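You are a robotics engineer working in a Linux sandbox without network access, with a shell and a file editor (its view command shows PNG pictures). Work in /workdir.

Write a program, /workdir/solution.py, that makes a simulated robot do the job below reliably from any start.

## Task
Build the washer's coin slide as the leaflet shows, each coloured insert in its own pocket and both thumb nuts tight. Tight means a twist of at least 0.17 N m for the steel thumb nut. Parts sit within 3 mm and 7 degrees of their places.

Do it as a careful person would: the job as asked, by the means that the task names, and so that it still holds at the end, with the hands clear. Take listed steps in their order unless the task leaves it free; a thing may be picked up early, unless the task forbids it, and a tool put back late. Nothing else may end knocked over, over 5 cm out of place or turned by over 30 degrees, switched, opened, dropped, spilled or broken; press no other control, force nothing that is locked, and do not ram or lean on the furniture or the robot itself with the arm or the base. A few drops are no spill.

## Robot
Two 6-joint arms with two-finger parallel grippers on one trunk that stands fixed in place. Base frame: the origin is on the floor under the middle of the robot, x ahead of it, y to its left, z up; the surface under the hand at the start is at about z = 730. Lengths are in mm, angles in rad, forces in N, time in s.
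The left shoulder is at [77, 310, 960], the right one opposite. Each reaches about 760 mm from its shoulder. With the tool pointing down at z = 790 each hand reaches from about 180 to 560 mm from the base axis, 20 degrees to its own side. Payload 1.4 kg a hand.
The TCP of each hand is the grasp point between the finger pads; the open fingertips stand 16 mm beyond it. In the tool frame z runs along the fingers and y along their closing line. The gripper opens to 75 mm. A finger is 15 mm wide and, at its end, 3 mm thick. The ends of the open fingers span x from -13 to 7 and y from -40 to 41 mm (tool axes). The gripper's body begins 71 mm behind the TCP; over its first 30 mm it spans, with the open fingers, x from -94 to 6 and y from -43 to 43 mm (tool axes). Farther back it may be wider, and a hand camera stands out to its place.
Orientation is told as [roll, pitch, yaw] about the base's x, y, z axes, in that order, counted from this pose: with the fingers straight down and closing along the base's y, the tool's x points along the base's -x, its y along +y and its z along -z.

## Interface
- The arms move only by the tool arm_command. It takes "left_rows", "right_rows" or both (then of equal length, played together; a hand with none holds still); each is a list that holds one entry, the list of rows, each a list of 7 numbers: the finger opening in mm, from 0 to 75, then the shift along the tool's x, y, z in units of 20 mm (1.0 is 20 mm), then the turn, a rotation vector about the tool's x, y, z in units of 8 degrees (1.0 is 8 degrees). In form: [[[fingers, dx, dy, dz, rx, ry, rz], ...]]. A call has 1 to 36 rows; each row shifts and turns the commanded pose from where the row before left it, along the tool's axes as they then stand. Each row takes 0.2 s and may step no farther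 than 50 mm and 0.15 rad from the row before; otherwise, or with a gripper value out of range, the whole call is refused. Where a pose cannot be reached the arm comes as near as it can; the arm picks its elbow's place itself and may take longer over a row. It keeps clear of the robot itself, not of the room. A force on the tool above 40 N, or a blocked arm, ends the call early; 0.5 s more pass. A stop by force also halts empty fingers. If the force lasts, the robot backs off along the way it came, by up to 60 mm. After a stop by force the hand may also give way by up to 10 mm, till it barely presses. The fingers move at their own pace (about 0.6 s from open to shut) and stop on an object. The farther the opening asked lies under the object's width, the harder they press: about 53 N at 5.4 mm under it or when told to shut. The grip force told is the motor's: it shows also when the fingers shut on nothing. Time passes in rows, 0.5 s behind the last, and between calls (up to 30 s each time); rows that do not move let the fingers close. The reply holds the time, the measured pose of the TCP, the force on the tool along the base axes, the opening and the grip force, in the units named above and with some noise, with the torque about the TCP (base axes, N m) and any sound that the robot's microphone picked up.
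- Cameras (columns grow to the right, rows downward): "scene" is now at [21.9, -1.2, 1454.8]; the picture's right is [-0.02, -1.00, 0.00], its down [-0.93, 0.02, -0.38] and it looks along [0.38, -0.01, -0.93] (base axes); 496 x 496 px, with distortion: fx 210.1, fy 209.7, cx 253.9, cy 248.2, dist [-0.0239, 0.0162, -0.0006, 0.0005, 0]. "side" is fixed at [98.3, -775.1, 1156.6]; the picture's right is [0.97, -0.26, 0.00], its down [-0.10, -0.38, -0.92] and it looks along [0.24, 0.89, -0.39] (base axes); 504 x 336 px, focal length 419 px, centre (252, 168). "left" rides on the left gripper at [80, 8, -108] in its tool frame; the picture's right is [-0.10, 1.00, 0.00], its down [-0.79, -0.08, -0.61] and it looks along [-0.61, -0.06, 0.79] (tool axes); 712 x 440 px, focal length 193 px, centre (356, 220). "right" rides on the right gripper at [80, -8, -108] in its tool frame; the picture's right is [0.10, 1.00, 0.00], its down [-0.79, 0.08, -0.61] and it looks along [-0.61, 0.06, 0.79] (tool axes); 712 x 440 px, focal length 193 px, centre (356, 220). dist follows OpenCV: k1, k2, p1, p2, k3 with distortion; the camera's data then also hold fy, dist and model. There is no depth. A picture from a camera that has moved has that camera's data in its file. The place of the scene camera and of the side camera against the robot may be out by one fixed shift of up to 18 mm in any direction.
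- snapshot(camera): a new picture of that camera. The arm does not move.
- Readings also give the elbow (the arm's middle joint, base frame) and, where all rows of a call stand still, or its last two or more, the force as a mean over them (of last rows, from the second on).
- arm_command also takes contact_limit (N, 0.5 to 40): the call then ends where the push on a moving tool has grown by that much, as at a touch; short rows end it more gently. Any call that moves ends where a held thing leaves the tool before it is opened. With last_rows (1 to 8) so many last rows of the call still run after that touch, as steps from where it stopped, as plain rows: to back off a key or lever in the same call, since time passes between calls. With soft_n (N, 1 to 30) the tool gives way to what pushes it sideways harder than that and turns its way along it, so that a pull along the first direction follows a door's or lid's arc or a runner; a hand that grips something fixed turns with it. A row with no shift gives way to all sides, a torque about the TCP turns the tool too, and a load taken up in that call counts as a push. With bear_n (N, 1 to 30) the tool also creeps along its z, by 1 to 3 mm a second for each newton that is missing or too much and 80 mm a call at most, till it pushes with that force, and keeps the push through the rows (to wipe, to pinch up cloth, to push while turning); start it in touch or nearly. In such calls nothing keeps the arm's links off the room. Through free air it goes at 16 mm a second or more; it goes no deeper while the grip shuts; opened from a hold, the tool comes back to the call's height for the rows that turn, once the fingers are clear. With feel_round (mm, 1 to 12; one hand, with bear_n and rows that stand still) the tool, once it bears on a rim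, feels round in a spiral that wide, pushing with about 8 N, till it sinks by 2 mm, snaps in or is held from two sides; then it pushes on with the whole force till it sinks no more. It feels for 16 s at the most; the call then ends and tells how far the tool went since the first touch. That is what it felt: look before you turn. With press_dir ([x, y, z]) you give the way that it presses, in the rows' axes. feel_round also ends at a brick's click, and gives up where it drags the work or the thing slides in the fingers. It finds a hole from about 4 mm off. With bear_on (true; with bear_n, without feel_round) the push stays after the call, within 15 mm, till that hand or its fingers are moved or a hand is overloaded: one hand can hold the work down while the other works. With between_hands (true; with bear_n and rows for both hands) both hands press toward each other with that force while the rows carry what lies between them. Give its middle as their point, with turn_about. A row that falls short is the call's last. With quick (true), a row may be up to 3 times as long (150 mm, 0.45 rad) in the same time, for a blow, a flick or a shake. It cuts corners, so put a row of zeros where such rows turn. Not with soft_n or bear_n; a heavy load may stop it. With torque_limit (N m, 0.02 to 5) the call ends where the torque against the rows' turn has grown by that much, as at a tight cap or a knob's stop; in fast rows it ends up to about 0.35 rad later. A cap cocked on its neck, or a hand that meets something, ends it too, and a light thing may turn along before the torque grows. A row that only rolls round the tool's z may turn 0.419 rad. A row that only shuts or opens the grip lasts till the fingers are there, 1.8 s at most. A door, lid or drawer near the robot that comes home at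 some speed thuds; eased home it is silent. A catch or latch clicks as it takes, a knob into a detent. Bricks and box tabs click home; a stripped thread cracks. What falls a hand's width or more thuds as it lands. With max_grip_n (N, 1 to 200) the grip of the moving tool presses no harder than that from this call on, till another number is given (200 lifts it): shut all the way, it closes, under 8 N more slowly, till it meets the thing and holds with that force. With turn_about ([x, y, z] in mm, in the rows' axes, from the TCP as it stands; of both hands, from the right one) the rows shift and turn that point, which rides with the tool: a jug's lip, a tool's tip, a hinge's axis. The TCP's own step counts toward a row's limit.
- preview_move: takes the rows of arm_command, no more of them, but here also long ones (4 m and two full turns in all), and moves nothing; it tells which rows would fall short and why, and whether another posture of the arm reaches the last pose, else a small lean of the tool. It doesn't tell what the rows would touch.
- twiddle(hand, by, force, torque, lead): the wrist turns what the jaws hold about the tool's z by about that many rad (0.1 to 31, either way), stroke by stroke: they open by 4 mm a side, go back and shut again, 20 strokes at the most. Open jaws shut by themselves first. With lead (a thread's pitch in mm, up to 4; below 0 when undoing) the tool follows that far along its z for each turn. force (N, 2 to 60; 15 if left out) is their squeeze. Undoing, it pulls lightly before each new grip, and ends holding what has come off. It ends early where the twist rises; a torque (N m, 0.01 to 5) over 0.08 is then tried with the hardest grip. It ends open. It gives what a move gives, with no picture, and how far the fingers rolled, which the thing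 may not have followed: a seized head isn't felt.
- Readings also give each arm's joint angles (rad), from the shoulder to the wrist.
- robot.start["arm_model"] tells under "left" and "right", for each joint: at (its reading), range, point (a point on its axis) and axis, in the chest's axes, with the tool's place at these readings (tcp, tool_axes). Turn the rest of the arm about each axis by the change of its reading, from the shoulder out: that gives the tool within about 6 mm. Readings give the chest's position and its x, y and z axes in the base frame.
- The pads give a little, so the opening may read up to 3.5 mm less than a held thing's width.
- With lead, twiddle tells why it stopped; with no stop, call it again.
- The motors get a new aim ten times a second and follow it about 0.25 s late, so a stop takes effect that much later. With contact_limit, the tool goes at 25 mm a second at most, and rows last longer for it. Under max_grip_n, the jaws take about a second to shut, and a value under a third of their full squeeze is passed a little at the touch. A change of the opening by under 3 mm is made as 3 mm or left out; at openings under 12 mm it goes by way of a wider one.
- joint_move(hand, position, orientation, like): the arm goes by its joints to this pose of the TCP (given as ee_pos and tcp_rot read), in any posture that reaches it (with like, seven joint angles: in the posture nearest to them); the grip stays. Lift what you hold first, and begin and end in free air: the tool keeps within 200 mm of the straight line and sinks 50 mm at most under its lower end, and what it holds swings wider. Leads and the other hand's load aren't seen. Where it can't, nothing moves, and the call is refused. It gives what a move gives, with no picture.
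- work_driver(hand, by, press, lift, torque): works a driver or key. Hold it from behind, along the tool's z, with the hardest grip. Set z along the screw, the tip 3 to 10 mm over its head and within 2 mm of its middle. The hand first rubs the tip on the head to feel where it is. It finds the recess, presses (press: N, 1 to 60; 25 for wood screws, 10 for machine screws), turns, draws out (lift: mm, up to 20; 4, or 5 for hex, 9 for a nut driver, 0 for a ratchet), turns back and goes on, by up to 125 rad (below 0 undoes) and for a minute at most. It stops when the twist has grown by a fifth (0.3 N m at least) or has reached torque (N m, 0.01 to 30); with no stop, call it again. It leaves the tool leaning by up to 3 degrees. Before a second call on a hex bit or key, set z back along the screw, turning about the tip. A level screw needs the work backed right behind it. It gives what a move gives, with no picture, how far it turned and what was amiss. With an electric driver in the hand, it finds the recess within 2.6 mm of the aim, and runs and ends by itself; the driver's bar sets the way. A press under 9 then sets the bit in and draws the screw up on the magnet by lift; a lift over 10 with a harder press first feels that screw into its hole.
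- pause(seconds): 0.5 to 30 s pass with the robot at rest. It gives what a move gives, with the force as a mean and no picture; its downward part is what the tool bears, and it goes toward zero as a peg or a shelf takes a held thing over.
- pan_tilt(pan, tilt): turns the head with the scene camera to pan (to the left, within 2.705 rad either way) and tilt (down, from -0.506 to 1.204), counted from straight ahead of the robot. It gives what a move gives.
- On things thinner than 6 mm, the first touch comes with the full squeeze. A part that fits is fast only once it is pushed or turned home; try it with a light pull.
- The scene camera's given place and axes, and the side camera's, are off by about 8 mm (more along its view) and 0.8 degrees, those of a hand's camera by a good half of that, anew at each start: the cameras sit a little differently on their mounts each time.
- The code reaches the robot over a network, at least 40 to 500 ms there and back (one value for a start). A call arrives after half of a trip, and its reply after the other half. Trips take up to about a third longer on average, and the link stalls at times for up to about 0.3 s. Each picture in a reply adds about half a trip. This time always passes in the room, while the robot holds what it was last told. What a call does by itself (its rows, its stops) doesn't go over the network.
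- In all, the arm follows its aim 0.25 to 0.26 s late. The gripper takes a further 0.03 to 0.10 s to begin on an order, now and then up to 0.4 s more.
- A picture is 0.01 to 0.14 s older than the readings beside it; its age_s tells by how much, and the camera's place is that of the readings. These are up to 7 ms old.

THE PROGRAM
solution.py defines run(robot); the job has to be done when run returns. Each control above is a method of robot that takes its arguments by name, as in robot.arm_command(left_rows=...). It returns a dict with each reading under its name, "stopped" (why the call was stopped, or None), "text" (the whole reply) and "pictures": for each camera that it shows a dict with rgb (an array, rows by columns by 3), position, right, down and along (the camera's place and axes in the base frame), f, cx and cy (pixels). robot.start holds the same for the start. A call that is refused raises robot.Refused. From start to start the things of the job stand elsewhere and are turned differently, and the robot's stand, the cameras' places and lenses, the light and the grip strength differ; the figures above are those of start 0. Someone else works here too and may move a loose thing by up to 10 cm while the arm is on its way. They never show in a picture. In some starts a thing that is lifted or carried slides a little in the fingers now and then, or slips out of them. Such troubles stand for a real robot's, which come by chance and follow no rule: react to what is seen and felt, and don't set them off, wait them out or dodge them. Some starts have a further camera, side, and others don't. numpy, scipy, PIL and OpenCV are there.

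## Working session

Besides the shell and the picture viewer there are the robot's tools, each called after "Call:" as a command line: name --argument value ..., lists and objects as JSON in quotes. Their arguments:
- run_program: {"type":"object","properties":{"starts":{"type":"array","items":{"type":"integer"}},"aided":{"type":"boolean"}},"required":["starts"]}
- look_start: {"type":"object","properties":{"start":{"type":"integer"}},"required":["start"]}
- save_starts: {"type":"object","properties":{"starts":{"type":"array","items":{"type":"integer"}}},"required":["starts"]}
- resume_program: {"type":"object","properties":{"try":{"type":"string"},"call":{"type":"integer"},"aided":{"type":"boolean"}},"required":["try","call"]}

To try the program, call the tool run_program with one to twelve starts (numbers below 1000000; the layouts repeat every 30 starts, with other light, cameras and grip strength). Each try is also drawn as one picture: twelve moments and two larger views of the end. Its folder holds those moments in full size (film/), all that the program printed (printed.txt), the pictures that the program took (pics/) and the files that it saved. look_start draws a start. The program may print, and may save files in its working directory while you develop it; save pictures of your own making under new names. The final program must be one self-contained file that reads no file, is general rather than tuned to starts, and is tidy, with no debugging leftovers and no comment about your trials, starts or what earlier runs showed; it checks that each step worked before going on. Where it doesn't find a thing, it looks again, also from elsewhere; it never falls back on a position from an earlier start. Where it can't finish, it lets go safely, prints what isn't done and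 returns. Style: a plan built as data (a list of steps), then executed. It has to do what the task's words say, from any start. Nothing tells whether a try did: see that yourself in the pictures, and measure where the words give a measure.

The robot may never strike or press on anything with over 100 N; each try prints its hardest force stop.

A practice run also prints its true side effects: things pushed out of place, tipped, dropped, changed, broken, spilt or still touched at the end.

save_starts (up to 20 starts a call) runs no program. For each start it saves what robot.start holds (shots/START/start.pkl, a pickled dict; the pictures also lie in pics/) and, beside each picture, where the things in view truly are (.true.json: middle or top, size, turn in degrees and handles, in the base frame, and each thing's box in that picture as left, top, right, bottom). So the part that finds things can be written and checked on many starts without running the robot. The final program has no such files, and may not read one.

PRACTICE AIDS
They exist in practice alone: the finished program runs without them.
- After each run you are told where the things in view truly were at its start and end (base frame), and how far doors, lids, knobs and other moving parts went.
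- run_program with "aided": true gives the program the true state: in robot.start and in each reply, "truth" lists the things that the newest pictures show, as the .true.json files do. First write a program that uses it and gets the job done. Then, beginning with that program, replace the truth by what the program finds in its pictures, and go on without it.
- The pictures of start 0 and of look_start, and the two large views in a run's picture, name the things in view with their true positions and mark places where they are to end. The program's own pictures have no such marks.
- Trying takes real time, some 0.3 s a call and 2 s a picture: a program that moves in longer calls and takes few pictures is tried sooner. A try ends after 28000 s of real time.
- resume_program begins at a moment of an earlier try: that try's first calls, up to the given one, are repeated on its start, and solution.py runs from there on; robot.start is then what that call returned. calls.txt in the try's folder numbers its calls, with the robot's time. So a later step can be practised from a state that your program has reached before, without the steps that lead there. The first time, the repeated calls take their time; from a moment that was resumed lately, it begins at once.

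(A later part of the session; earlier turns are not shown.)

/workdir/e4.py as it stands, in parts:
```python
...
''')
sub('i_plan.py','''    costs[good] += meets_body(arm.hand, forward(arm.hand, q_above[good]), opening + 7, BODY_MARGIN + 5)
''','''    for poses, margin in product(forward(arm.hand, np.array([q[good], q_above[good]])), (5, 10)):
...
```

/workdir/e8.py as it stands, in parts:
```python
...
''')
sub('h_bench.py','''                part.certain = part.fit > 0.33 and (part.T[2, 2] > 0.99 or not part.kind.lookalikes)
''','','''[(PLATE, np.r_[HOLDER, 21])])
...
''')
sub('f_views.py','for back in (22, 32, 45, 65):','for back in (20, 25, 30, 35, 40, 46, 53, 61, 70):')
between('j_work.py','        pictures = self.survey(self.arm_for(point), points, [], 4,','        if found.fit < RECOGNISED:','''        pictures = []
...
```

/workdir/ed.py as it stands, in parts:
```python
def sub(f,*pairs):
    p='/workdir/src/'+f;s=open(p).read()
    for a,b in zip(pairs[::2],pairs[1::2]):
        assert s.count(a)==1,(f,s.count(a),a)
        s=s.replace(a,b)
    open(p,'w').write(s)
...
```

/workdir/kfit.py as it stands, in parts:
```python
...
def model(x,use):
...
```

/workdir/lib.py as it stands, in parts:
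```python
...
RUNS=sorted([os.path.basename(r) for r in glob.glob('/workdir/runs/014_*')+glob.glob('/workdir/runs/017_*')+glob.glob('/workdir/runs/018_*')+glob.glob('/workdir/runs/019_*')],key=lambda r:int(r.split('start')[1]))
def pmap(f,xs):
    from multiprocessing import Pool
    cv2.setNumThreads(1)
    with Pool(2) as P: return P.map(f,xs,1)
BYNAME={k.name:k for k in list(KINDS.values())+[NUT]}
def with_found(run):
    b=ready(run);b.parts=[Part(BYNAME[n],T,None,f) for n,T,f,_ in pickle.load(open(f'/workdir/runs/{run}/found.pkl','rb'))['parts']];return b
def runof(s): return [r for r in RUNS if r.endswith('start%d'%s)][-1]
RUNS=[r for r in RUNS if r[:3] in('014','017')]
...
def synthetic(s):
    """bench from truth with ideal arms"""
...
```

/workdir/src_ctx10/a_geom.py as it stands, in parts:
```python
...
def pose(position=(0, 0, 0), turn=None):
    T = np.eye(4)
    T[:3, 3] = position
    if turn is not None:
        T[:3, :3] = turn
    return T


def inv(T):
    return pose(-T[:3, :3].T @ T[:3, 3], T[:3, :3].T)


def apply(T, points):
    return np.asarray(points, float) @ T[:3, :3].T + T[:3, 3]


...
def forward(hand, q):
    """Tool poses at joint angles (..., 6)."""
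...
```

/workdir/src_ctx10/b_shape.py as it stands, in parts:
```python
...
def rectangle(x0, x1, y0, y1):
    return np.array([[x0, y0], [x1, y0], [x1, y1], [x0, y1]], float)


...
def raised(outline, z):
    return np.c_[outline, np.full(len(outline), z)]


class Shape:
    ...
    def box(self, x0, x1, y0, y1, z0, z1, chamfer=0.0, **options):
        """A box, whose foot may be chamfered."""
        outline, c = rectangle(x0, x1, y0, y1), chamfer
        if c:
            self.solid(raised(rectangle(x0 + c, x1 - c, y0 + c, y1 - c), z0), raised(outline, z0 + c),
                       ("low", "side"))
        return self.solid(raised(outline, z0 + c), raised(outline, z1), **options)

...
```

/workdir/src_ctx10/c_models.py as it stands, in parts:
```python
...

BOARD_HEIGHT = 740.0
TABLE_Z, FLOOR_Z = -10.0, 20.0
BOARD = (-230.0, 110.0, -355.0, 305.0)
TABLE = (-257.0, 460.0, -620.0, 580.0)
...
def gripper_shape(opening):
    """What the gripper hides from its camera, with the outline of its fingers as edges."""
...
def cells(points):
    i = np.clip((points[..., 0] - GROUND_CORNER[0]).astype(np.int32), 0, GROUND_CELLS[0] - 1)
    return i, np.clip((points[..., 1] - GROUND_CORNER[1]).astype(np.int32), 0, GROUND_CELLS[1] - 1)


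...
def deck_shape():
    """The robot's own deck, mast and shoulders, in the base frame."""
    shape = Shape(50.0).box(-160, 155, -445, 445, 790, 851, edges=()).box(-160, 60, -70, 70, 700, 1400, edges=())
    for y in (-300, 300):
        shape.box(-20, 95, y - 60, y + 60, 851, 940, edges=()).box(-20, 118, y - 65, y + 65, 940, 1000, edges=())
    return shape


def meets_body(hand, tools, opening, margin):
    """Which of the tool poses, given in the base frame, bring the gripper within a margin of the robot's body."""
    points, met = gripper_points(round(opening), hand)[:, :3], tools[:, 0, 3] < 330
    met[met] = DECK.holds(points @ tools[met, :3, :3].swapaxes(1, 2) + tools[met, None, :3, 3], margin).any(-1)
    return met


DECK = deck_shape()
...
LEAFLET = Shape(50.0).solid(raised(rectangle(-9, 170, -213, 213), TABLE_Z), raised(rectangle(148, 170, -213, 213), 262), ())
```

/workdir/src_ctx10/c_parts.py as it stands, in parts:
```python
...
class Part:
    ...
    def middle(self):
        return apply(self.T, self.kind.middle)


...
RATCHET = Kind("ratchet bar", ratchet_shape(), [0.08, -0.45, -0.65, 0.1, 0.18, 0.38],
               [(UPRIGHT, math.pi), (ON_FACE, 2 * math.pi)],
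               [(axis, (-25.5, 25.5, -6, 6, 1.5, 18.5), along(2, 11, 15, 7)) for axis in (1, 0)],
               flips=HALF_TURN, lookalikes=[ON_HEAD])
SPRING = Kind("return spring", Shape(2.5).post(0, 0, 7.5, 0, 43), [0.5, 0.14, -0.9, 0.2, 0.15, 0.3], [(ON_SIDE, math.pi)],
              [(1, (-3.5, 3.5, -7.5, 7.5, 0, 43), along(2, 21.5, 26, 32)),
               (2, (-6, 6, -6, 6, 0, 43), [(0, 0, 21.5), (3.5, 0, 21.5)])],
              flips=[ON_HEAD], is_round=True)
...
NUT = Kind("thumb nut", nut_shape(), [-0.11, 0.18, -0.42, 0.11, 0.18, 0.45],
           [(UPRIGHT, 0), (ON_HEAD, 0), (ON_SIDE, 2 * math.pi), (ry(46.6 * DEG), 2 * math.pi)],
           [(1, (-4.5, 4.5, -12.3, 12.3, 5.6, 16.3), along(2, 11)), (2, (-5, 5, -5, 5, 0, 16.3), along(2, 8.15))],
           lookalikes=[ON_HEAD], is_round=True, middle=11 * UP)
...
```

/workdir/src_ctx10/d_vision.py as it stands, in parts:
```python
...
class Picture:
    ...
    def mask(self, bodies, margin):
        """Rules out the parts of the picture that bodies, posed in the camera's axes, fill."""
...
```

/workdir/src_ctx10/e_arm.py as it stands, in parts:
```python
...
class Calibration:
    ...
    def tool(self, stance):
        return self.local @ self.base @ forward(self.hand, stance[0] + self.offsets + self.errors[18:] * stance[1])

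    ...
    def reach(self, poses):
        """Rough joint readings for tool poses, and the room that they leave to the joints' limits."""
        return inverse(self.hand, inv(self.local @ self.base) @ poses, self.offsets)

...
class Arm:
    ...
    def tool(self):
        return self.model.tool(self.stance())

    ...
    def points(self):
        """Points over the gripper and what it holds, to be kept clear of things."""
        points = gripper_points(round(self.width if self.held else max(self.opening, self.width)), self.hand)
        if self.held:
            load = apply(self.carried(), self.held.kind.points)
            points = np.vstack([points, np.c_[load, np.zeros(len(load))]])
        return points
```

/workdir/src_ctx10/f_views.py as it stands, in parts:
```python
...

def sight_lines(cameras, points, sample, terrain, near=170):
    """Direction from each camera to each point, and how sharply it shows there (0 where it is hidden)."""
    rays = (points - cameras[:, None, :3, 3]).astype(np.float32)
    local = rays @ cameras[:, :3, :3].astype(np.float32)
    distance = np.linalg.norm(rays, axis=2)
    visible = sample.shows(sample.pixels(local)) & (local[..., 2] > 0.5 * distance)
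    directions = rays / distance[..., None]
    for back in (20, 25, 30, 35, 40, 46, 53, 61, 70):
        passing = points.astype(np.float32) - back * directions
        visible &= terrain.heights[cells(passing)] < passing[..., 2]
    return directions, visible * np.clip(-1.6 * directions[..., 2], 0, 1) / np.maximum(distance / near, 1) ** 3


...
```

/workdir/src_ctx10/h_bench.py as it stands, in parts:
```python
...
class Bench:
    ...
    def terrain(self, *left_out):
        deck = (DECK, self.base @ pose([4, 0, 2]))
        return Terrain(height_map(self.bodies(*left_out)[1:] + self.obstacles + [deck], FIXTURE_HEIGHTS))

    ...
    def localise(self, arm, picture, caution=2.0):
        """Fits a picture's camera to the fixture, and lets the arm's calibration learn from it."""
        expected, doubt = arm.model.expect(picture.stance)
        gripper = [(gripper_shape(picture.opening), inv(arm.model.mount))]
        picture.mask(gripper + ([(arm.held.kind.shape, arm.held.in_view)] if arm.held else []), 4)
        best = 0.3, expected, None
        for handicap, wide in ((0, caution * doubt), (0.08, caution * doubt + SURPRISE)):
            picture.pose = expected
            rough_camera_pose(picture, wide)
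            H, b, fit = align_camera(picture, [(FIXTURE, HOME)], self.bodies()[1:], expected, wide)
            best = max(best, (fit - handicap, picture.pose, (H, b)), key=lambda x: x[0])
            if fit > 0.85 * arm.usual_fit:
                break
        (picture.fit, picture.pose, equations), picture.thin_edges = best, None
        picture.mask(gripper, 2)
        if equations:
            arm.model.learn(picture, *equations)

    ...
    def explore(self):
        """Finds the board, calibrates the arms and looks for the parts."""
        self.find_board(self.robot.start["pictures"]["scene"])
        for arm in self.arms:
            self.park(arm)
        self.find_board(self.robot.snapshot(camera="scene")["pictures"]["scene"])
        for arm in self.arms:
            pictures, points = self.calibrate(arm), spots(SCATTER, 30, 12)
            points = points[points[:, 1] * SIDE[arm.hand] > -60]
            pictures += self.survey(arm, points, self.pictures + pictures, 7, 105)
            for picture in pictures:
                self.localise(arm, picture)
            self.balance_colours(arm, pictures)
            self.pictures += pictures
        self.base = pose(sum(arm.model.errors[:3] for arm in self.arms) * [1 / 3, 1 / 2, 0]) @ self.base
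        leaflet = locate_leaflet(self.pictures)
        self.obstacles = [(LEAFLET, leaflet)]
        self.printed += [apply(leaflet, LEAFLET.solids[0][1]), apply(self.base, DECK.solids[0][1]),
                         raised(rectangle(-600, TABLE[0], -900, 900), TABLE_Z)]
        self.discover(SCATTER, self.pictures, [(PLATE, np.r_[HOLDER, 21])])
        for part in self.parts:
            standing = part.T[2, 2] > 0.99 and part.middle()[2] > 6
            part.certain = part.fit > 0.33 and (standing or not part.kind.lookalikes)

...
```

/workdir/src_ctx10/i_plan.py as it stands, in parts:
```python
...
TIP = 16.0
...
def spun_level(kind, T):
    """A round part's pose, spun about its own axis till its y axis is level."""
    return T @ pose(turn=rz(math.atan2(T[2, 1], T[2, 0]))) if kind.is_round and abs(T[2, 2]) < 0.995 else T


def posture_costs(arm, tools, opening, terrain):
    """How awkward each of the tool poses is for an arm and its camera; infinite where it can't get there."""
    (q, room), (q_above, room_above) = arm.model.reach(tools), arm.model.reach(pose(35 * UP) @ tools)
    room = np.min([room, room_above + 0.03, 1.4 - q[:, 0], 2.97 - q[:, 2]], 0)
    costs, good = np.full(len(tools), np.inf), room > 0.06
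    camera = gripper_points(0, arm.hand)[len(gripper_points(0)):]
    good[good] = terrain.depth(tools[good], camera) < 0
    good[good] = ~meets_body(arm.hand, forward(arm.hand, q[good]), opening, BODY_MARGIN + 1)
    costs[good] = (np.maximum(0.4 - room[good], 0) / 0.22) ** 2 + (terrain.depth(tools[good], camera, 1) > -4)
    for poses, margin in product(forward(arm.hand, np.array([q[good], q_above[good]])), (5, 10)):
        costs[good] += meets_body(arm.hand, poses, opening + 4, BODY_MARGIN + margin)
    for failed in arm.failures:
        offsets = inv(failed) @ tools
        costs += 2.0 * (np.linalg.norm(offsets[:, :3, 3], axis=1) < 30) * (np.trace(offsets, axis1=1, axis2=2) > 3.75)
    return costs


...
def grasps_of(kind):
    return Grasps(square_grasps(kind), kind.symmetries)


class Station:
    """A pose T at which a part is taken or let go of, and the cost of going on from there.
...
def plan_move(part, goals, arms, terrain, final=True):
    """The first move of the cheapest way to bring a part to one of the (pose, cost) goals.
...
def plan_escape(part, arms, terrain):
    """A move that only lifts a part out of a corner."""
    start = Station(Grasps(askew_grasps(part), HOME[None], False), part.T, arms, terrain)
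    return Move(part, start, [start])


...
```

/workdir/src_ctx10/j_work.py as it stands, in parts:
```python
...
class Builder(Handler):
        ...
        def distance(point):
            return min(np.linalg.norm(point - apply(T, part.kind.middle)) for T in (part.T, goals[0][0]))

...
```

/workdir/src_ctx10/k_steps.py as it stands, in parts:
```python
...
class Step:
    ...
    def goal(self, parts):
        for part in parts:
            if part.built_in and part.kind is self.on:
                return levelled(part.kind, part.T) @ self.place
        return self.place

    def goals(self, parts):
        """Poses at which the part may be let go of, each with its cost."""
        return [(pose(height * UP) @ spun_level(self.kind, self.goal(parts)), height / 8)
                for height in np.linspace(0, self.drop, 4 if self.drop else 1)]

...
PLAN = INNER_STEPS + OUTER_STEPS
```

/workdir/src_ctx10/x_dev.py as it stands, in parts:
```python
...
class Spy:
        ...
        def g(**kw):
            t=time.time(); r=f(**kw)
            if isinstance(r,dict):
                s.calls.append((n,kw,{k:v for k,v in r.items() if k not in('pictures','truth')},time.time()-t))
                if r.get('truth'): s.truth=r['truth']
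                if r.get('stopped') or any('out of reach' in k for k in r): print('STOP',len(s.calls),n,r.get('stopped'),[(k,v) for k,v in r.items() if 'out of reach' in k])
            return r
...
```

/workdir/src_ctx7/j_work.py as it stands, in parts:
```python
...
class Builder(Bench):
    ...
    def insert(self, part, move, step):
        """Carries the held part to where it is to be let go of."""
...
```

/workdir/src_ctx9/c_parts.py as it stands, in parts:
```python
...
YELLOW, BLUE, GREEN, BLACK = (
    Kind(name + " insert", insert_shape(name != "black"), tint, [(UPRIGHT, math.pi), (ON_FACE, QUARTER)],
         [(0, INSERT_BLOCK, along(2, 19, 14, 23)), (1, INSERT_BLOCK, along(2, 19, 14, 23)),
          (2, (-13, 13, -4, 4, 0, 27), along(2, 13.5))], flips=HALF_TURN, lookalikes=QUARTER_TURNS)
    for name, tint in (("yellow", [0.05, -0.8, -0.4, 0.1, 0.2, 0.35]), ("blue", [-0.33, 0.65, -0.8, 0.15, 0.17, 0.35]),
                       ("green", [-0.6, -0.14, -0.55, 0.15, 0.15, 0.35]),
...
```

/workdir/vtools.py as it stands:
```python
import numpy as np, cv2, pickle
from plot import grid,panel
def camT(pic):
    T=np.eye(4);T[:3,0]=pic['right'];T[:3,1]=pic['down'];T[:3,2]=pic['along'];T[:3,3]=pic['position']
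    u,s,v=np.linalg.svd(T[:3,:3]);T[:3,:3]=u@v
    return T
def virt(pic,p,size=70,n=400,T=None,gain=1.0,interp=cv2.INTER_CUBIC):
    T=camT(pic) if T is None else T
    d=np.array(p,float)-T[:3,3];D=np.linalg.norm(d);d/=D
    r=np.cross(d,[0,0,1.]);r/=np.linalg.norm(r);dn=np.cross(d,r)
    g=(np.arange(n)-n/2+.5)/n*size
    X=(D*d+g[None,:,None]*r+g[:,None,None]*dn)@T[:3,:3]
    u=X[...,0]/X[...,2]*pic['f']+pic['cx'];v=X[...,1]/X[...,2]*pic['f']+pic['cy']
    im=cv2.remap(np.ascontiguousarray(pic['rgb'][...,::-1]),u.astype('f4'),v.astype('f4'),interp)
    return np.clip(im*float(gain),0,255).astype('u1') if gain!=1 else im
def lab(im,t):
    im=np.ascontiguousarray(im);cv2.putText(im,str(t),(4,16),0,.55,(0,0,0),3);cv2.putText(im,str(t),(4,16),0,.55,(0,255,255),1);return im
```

View /workdir/v/a.png

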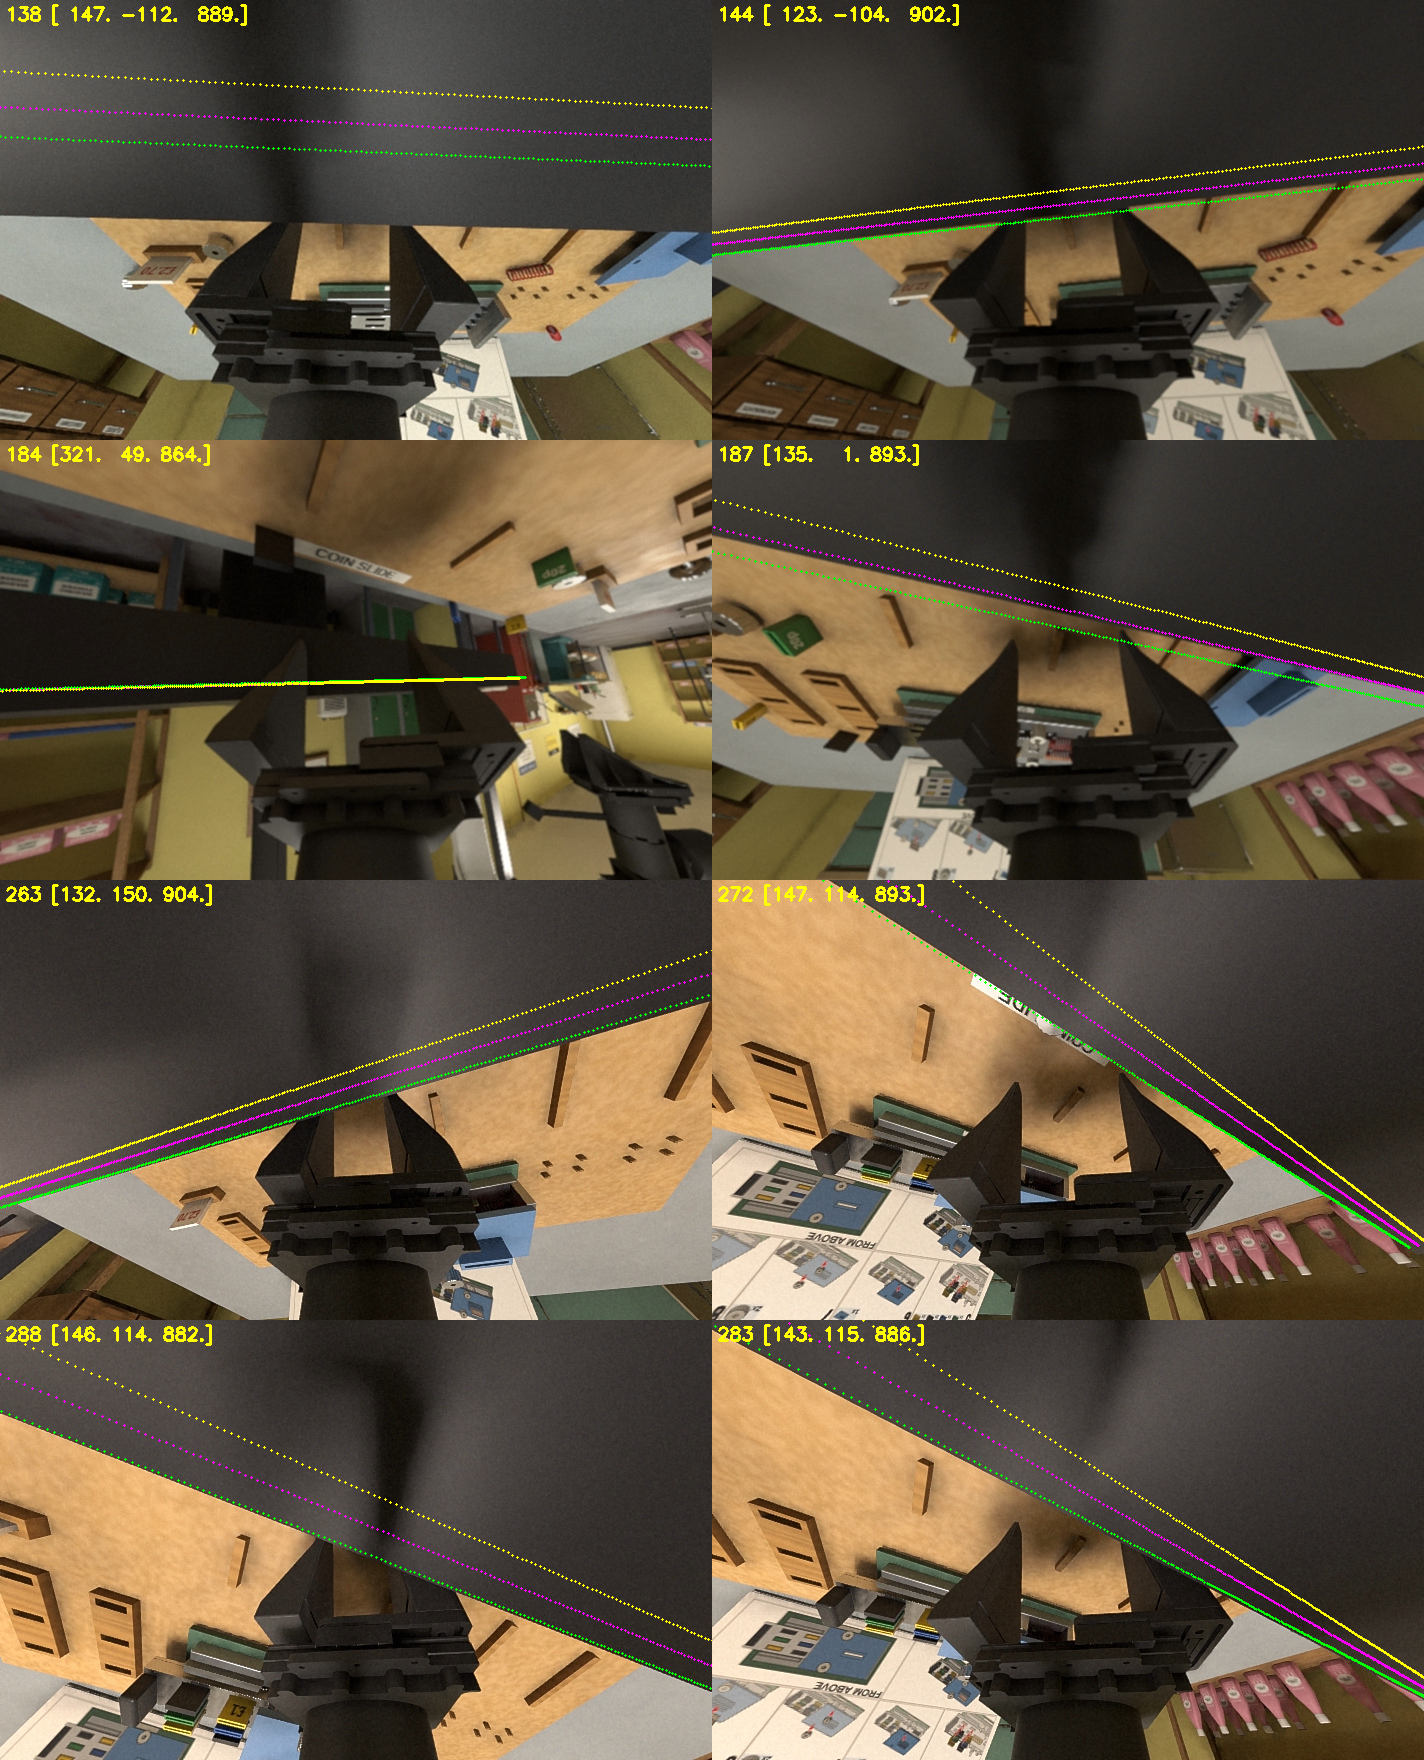

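```bash
cd /workdir && export OMP_NUM_THREADS=1 OPENBLAS_NUM_THREADS=1 && cat > /tmp/e.py <<'E'
import sys;sys.path.insert(0,'/workdir')
from ed import *
sub('f_views.py','''def sight_lines(''','''def behind_deck(eyes, points, terrain):
    """Which of the lines from the eyes down to the points are cut by the edge of the robot's deck, or graze it."""
    rises = eyes - points
    passing = points + rises * np.minimum((DECK_TOP - BOARD_HEIGHT - points[..., 2:]) / np.maximum(rises[..., 2:], 1), 1)
    return terrain.levels[2][cells(passing)] > passing[..., 2]


def sight_lines(''',
'''    directions = rays / distance[..., None]
''','''    visible &= ~behind_deck(cameras[:, None, :3, 3].astype(np.float32), points.astype(np.float32), terrain)
    directions = rays / distance[..., None]
''')
sub('c_models.py','''BOARD_HEIGHT = 740.0
''','''BOARD_HEIGHT, DECK_TOP = 740.0, 851.0
''','''box(-160, 155, -445, 445, 790, 851, edges=())''','''box(-160, 155, -445, 445, 790, DECK_TOP, edges=())''',
'''y + 60, 851, 940''','''y + 60, DECK_TOP, 940''')
sub('i_plan.py','''    for poses, margin in product(''','''    costs[good] += 5 * behind_deck(tools[good, :3] @ arm.model.mount[:, 3], tools[good, :3] @ [0, 0, TIP + 10, 1], terrain)
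    for poses, margin in product(''')
sub('h_bench.py','''        gripper = [(gripper_shape(picture.opening), inv(arm.model.mount))]
        picture.mask(gripper + ''','''        robot = [(gripper_shape(picture.opening), inv(arm.model.mount)), (DECK, inv(expected) @ arm.model.base @ pose([8, 0, 0]))]
        picture.mask(robot + ''','''        picture.mask(gripper, 2)''','''        picture.mask(robot, 2)''',
'''        self.printed += [apply(leaflet, LEAFLET.solids[0][1]), apply(self.base, DECK.solids[0][1]),
                         raised(rectangle(-600, TABLE[0], -900, 900), TABLE_Z)]''',
'''        self.printed += [apply(leaflet, LEAFLET.solids[0][1]), raised(rectangle(-600, TABLE[0], -900, 900), TABLE_Z)]''')
E
python /tmp/e.py; cat t34.py; cat t64.py; cat t27.py
```

```text
from lib import *
def tiltof(T): return round(math.acos(np.clip(-T[2,2],-1,1))/DEG*(1 if T[2,0]>0 else -1))
def go(s):
    b=with_found(runof(s)) if any(r.endswith('start%d'%s) for r in RUNS) else synthetic(s);out=[];t=time.time()
    for st in PLAN:
        c=[p for p in b.parts if p.kind is st.kind and not p.built_in]
        if not c: continue
        p=c[0];terr=b.terrain(p);txt=st.kind.name.split()[-1 if st.kind in(ROLLER,CARRIER,SPRING,COVER,NUT,PLATE) else 0][:4]
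        for k in range(5):
            m=plan_move(p,st.goals(b.parts),b.arms,terr)
            if np.isinf(m.cost):
                g=grasps_of(p.kind);txt+=' NONE(pick %.1f goal %.1f)'%(Station(g,spun_level(p.kind,p.T),b.arms,terr).costs.min(),min(Station(g,T,b.arms,terr).costs.min() for T,_ in st.goals(b.parts)));break
            if k==0: txt+=' %.0f'%m.cost
            txt+=' %s%d>%d w%.0f'%(m.arm.hand[0].upper(),tiltof(p.T@m.grasp),tiltof(m.target@m.grasp),m.width)+'*'*(not m.square);p.T=m.target
            if m.final: break
        p.T=st.goal(b.parts);p.built_in=True
        if 'NONE' in txt or k or m.cost>4 or st.kind is CARRIER: out.append(txt)
    print(s,b.arms[0].model.board[:2,3].round(),'%.0fs'%(time.time()-t),' | '.join(out),flush=True)
if __name__=='__main__':
    t=time.time()
    for k in BYNAME.values(): g=grasps_of(k)
    pmap(go,[int(x) for x in sys.argv[1:]] or range(30))
from lib import *
def margin(h,T,op): return ([m for m in range(2,41) if meets_body(h,T[None],op,m)[0]]+[99])[0]
def go(s):
    b=synthetic(s);out=[]
    for step in PLAN:
        ps=[p for p in b.parts if p.kind is step.kind and not p.built_in]
        if not ps: continue
        p=ps[0];m=plan_move(p,step.goals(b.parts),b.arms,b.terrain(p))
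        if np.isfinite(m.cost):
            ms=[margin(m.arm.hand,forward(m.arm.hand,m.arm.model.reach(pose(z*UP)@T@m.grasp)[0]),m.width+13) for T in (p.T,m.target) for z in (0,35)]
            if min(ms)<24: out.append(f'{p.kind.name[:7]} {m.arm.hand[0]} {apply(inv(b.base),p.middle()).round()} c{m.cost:.1f} {ms}')
        else: out.append(f'{p.kind.name[:7]} INF')
        p.T=step.goal(b.parts);p.built_in=step
    print(s,' | '.join(out),flush=True)
pmap(go,[int(x) for x in sys.argv[1:]] or range(30))
from lib import *
WANT=[COVER,CARRIER,PLATE,BLUE,GREEN,SPRING,SPRING,YELLOW,YELLOW,RATCHET,BLACK,BLACK]+[ROLLER]*4+[NUT,NUT]
def go(run,show=False):
    b=ready(run);s=int(run.split('start')[1]);del LOG[:];t1=time.time()
    b.discover(SCATTER,b.pictures,[(PLATE,np.r_[HOLDER,21])]);miss=b.missing();tp=true_parts(s);bad=[];ims=[];terr=b.terrain()
    for p in b.parts:
        tilt=round(math.acos(np.clip(p.T[2,2],-1,1))/DEG)
        if p.kind is NUT:
            flag=tilt>3 or p.fit<.33
            if flag: bad.append(f'nut {p.middle().round()} t{tilt} f{p.fit:.2f}')
        else:
            e,c,yaw,tl=min(((np.linalg.norm(c-p.middle()),c,yaw,tl) for k,c,yaw,tl in tp if k is p.kind),key=lambda x:x[0])
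            if p.kind is SPRING: tilt=abs(90-tilt)
            if p.kind is ROLLER: tilt=min(tilt,180-tilt)
            dy=abs(wrap(math.atan2(p.T[1,0],p.T[0,0])-yaw))/DEG if p.kind in(COVER,CARRIER) else 0
            flag=e>6 or abs(tilt-tl)>8 or p.fit<.3 or dy>5
            if flag: bad.append(f'{p.kind.name[:7]} e{e:.0f} t{tilt}/{tl} f{p.fit:.2f}')
        if flag:
            ims+=[lab(zoomed(q,[p.body()],p.middle(),p.kind.radius*2.2+14,130),f'{s} {p.kind.name[:8]}') for q in (best_pictures(b.pictures,p.middle(),b.terrain(p),3)*3)[:2]]
    wrong=[(l[3].fit,l[0].name) for l in LOG if not any(p.kind is l[0] and np.linalg.norm(p.middle()-l[3].middle())<p.kind.radius for p in b.parts)]
    print(s,'%.0fs'%(time.time()-t1),len(LOG),'MISS',[k.name for k in miss],'| '.join(bad),'| false %.2f %s'%max(wrong),flush=True)
    pickle.dump(dict(parts=[(p.kind.name,p.T,p.fit,p.tint) for p in b.parts]),open(f'runs/{run}/found.pkl','wb'))
    return ims
if __name__=='__main__':
    grid(sum(pmap(go,sys.argv[1:] or RUNS),[])[:96],12,'v/a.png')
```

```bash
cd /workdir && export OMP_NUM_THREADS=1 OPENBLAS_NUM_THREADS=1 && cat > t72.py <<'E'
from lib import *
def margin(h,T,op): return ([m for m in range(2,41) if meets_body(h,T[None],op,m)[0]]+[99])[0]
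def go(s):
    b=with_found(runof(s)) if any(r.endswith('start%d'%s) for r in RUNS) else synthetic(s);out=[]
    for step in PLAN:
        ps=[p for p in b.parts if p.kind is step.kind and not p.built_in]
        if not ps: continue
        p=ps[0]
        if apply(inv(b.base),p.middle())[0]<265:
            terr=b.terrain(p);m=plan_move(p,step.goals(b.parts),b.arms,terr)
            if np.isfinite(m.cost):
                T=p.T@m.grasp;q,room=m.arm.model.reach(T)
                ms=margin(m.arm.hand,forward(m.arm.hand,q),m.width+13)
                hid=behind_deck((T@m.arm.model.mount)[:3,3],apply(T,[0,0,26.]),terr)
                out.append(f'{p.kind.name[:7]} {m.arm.hand[0]} {apply(inv(b.base),p.middle())[:2].round()} c{m.cost:.1f} m{ms} r{room:.2f}'+' HID'*int(hid)+' regrasp'*(not m.final))
            else: out.append(f'{p.kind.name[:7]} INF')
        p.T=step.goal(b.parts);p.built_in=step
    print(s,' | '.join(out),flush=True)
for k in BYNAME.values(): g=grasps_of(k)
pmap(go,[int(x) for x in sys.argv[1:]] or range(30))
E
time python t72.py
```

```text
1 
2 black i r [ 244. -335.] c0.8 m99 r0.43 | blue in r [ 225. -291.] c1.7 m33 r0.58
3 
4 
5 
6 
7 ratchet r [ 202. -232.] c16.3 m24 r0.63 HID regrasp | thumb n l [ 233. -106.] c0.5 m29 r0.57
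8 
0 yellow  l [ 214. -183.] c1.4 m24 r0.77 | thumb n r [ 205. -261.] c8.4 m20 r0.65 regrasp
10 
11 
12 coin ca r [233.  47.] c0.3 m39 r0.95 | ratchet r [ 246. -288.] c1.2 m33 r0.35 | blue in r [ 227. -220.] c1.6 m21 r0.45 | green i INF | chute c l [239. 268.] c0.4 m34 r0.64
13 
14 
15 yellow  r [ 243. -278.] c2.2 m99 r0.54 | black i r [233. -73.] c0.5 m30 r0.83 | thumb n l [ 216. -144.] c1.8 m38 r0.58
16 
17 coin ca r [262. -98.] c0.2 m34 r0.65 | blue in r [ 223. -308.] c1.4 m29 r0.43 | yellow  r [ 216. -393.] c1.1 m29 r0.64
18 coin ca r [247. -39.] c0.2 m35 r0.80 | green i r [ 187. -156.] c2.8 m21 r0.72 | black i r [ 229. -219.] c0.6 m30 r0.50 | chute c l [237. 182.] c0.3 m27 r0.59
19 
20 
21 
22 
23 coin ca l [249. 251.] c1.8 m36 r0.51
24 
25 black i r [ 261. -267.] c0.6 m99 r0.44
9 guide r l [211. 104.] c0.7 m23 r0.56 | coin ca r [263. -45.] c0.2 m39 r0.90 | ratchet r [ 211. -114.] c3.5 m25 r0.45 | blue in r [ 180. -222.] c7.3 m21 r0.76 regrasp | yellow  r [ 206. -357.] c2.2 m32 r0.72 | black i l [202.  32.] c4.1 m36 r0.77 regrasp | chute c l [261. 252.] c0.7 m30 r0.26
27 coin ca r [226. -57.] c1.4 m22 r0.23 | black i r [ 223. -264.] c0.8 m24 r0.35
28 yellow  r [ 252. -198.] c0.7 m99 r0.45 | yellow  l [261. -73.] c0.7 m32 r0.68 | black i r [ 192. -144.] c4.4 m24 r0.54 regrasp | chute c l [259. 342.] c0.3 m34 r0.48
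29 
26 guide r l [216.  19.] c0.7 m27 r0.80 | ratchet r [ 261. -308.] c1.6 m99 r0.42 | return  l [193. 202.] c14.3 m30 r0.65 HID regrasp | blue in r [ 210. -247.] c4.6 m26 r0.50 | black i r [213. -49.] c1.9 m99 r0.86
real	0m52.986s
user	1m15.859s
sys	0m0.664s
```

```bash
cd /workdir && export OMP_NUM_THREADS=1 OPENBLAS_NUM_THREADS=1 && cat > t73.py <<'E'
from lib import *
for s,kind,xy in ((7,RATCHET,(202,-232)),(26,SPRING,(193,202)),(12,GREEN,None),(9,BLUE,None),(0,NUT,(205,-261))):
    b=with_found(runof(s)) if any(r.endswith('start%d'%s) for r in RUNS) else synthetic(s)
    ps=[p for p in b.parts if p.kind is kind];p=min(ps,key=lambda p:0 if xy is None else np.linalg.norm(apply(inv(b.base),p.middle())[:2]-xy))
    print(s,kind.name,'W',p.middle().round(),'base',apply(inv(b.base),p.middle()).round(),'\n',p.T[:3,:3].round(2),'board',inv(b.base)[:3,3].round(), 'near',[(q.kind.name,(q.middle()-p.middle()).round()) for q in b.parts if q is not p and np.linalg.norm(q.middle()-p.middle())<100])
    terr=b.terrain(p);g=grasps_of(kind);st=Station(g,spun_level(kind,p.T),b.arms,terr)
    tot=st.costs+g.costs
    for k in np.argsort(tot.ravel())[:5]:
        a,gi=np.unravel_index(k,tot.shape)
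        if np.isfinite(tot[a,gi]):
            T=st.tool(a,gi);arm=b.arms[a];cam=apply(inv(arm.model.base),(T@arm.model.mount)[:3,3]);tip=apply(inv(arm.model.base),apply(T,[0,0,16.]))
            x=tip[0]+(cam[0]-tip[0])*min(1,(851-tip[2])/(cam[2]-tip[2]))
            print('   ',arm.hand,'%.1f %.1f'%(st.costs[a,gi],g.costs[gi]),'w',g.widths[gi],'z',T[:3,2].round(2),'x',T[:3,0].round(2),'cam',cam.round(),'cross x %.0f'%x)
E
time python t73.py
```

```text
7 ratchet bar W [-251. -286.   -4.] base [ 202. -232.  736.] 
 [[ 0.27  0.   -0.96]
 [-0.96 -0.   -0.27]
 [-0.    1.   -0.  ]] board [468.  40. 740.] near []
    right 8.7 1.2 w 51.0 z [-0.25 -0.07 -0.97] x [-0.93 -0.26  0.26] cam [ 153. -246.  870.] cross x 158
    right 9.1 1.1 w 51.0 z [-0.25 -0.07 -0.97] x [-0.93 -0.26  0.26] cam [ 152. -246.  868.] cross x 157
26 return spring W [-239.  167.   -3.] base [193. 202. 737.] 
 [[-0.    1.   -0.03]
 [-0.   -0.03 -1.  ]
 [-1.    0.    0.  ]] board [432.  35. 740.] near [('chute cover', array([90., 24., 23.]))]
    left 8.2 2.5 w 43.0 z [-0.26  0.01 -0.97] x [-0.97  0.03  0.26] cam [148. 212. 881.] cross x 158
    left 8.1 2.7 w 43.0 z [-0.26  0.01 -0.97] x [-0.97  0.03  0.26] cam [147. 212. 881.] cross x 157
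    left 8.2 2.8 w 43.0 z [-0.26  0.01 -0.97] x [-0.97  0.03  0.26] cam [146. 212. 881.] cross x 156
    left 9.3 2.6 w 43.0 z [-0.26  0.01 -0.97] x [-0.97  0.03  0.26] cam [145. 212. 881.] cross x 155
12 green insert W [-206. -341.   13.] base [ 181. -264.  753.] 
 [[ 0.84 -0.54 -0.  ]
 [ 0.54  0.84  0.  ]
 [ 0.   -0.    1.  ]] board [388.  76. 740.] near [('price plate', array([84., 51.,  7.])), ('blue insert', array([46., 45., -0.])), ('ratchet bar', array([ 66., -24.,  -5.]))]
9 blue insert W [-245. -204.    3.] base [ 180. -222.  743.] 
 [[ 0.39 -0.92  0.  ]
 [ 0.92  0.39  0.  ]
 [-0.    0.    1.  ]] board [417.  -9. 740.] near []
    right 2.2 0.8 w 26.0 z [-0.46  0.19 -0.87] x [-0.8   0.34  0.5 ] cam [ 186. -221.  884.] cross x 187
    right 3.1 0.5 w 26.0 z [-0.46  0.19 -0.87] x [-0.8   0.34  0.5 ] cam [ 184. -220.  881.] cross x 185
    right 3.2 0.6 w 26.0 z [-0.46  0.19 -0.87] x [-0.8   0.34  0.5 ] cam [ 185. -221.  883.] cross x 186
    right 3.2 1.0 w 26.0 z [-0.46  0.19 -0.87] x [-0.8   0.34  0.5 ] cam [ 184. -220.  885.] cross x 185
    right 3.2 1.3 w 26.0 z [-0.46  0.19 -0.87] x [-0.8   0.34  0.5 ] cam [ 185. -221.  887.] cross x 186
0 thumb nut W [-247. -338.    2.] base [ 205. -261.  742.] 
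 [[-0.    0.   -1.  ]
 [-0.07 -1.   -0.  ]
 [-1.    0.07  0.  ]] board [481.  54. 740.] near [('yellow insert', array([ 2., 78.,  1.])), ('ratchet bar', array([66., 48.,  8.]))]
    right 2.9 1.2 w 24.6 z [-0.38  0.24 -0.89] x [-0.92 -0.1   0.37] cam [ 152. -310.  881.] cross x 160
    right 7.0 0.6 w 24.6 z [-0.26 -0.   -0.97] x [-0.97 -0.    0.26] cam [ 137. -272.  881.] cross x 148
    right 7.0 1.2 w 24.6 z [-0.26 -0.   -0.97] x [-0.97 -0.    0.26] cam [ 137. -272.  883.] cross x 149
    right 7.0 1.5 w 24.6 z [-0.26 -0.   -0.97] x [-0.97 -0.    0.26] cam [ 138. -272.  885.] cross x 150
    right 8.8 0.5 w 24.6 z [-0.26 -0.   -0.97] x [-0.97 -0.    0.26] cam [ 136. -272.  879.] cross x 146
real	0m3.035s
user	0m2.761s
sys	0m0.173s
```

```bash
cd /workdir && export OMP_NUM_THREADS=1 OPENBLAS_NUM_THREADS=1 && ls -d runs/*start12 runs/*start42 2>/dev/null; grep -h "MOVE green\|MISHAP" runs/02*_start12/notes.txt | cut -c1-200; cat > t74.py <<'E'
from lib import *
import lib
s=12
b=with_found(runof(s)) if any(r.endswith('start%d'%s) for r in RUNS) else synthetic(s)
p=[p for p in b.parts if p.kind is GREEN][0];b.parts=[q for q in b.parts if q.kind not in (BLUE,RATCHET)]
terr=b.terrain(p);g=grasps_of(GREEN)
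print([apply(inv(a.model.base),p.middle()).round() for a in b.arms])
for mode in (0,1):
    if mode: lib.behind_deck=lambda e,p,t:0*e[...,0]
    st=Station(g,p.T,b.arms,terr);print(np.sort(st.costs.ravel())[:5])
m=plan_escape(p,b.arms,terr);print(m.cost)
E
python t74.py
```

```text
runs/008_start12
runs/017_start12
runs/020_start12
runs/021_start12
352 MOVE green insert right [-206 -342 14] False 4.35 26.00 [0.50 -0.00 -0.87] [0.50 -0.00 -0.87]
[array([ 178., -264.,  753.]), array([ 167., -266.,  755.])]
[inf inf inf inf inf]
[4.09 4.37  inf  inf  inf]
8.616030308770789
```

```bash
cd /workdir && grep -A32 "MOVE green" runs/021_start12/notes.txt | cut -c1-170 | head -60
```

```text
grep: runs/021_start12/notes.txt: No such file or directory
```

```bash
cd /workdir && ls runs/021_start12 runs/020_start12; grep -A32 "MOVE green" runs/020_start12/notes.txt | cut -c1-170 | head -60
```

```text
runs/020_start12:
calls.txt
film
film.png
log.pkl
notes.txt
pics
printed.txt
solution.py

runs/021_start12:
calls.txt
film
film.png
pics
prev.pkl
printed.txt
solution.py
352 MOVE green insert right [-206 -342 14] False 4.35 26.00 [0.50 -0.00 -0.87] [0.50 -0.00 -0.87]
355 refit green insert 0.54 [-0.26 0.19 -0.01] #143(0.71) T[2 -0 -0.5] tilt0
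355 over [-5.8 1.4 1.1|0.4 0.6 0.1]
355        ~~~~~~~~~~~~~~~~~~~~~^^^^^^^^^^^^^^^^^^^^^^^^^^^^^^^^^^^^^^^^^^^^^^^^^^^^^^^^^^^^^^^^^^^^^^^^^
                                    like=np.insert(self.command, 2, 0).tolist()))
                                    ^^^^^^^^^^^^^^^^^^^^^^^^^^^^^^^^^^^^^^^^^^^^
  File "solution.py", line 2000, in g
    t=time.time(); r=f(**kw)
                     ~^^^^^^
           ~~~~~~~~~~~~^^
Refused: it found no way there; nothing moved
```

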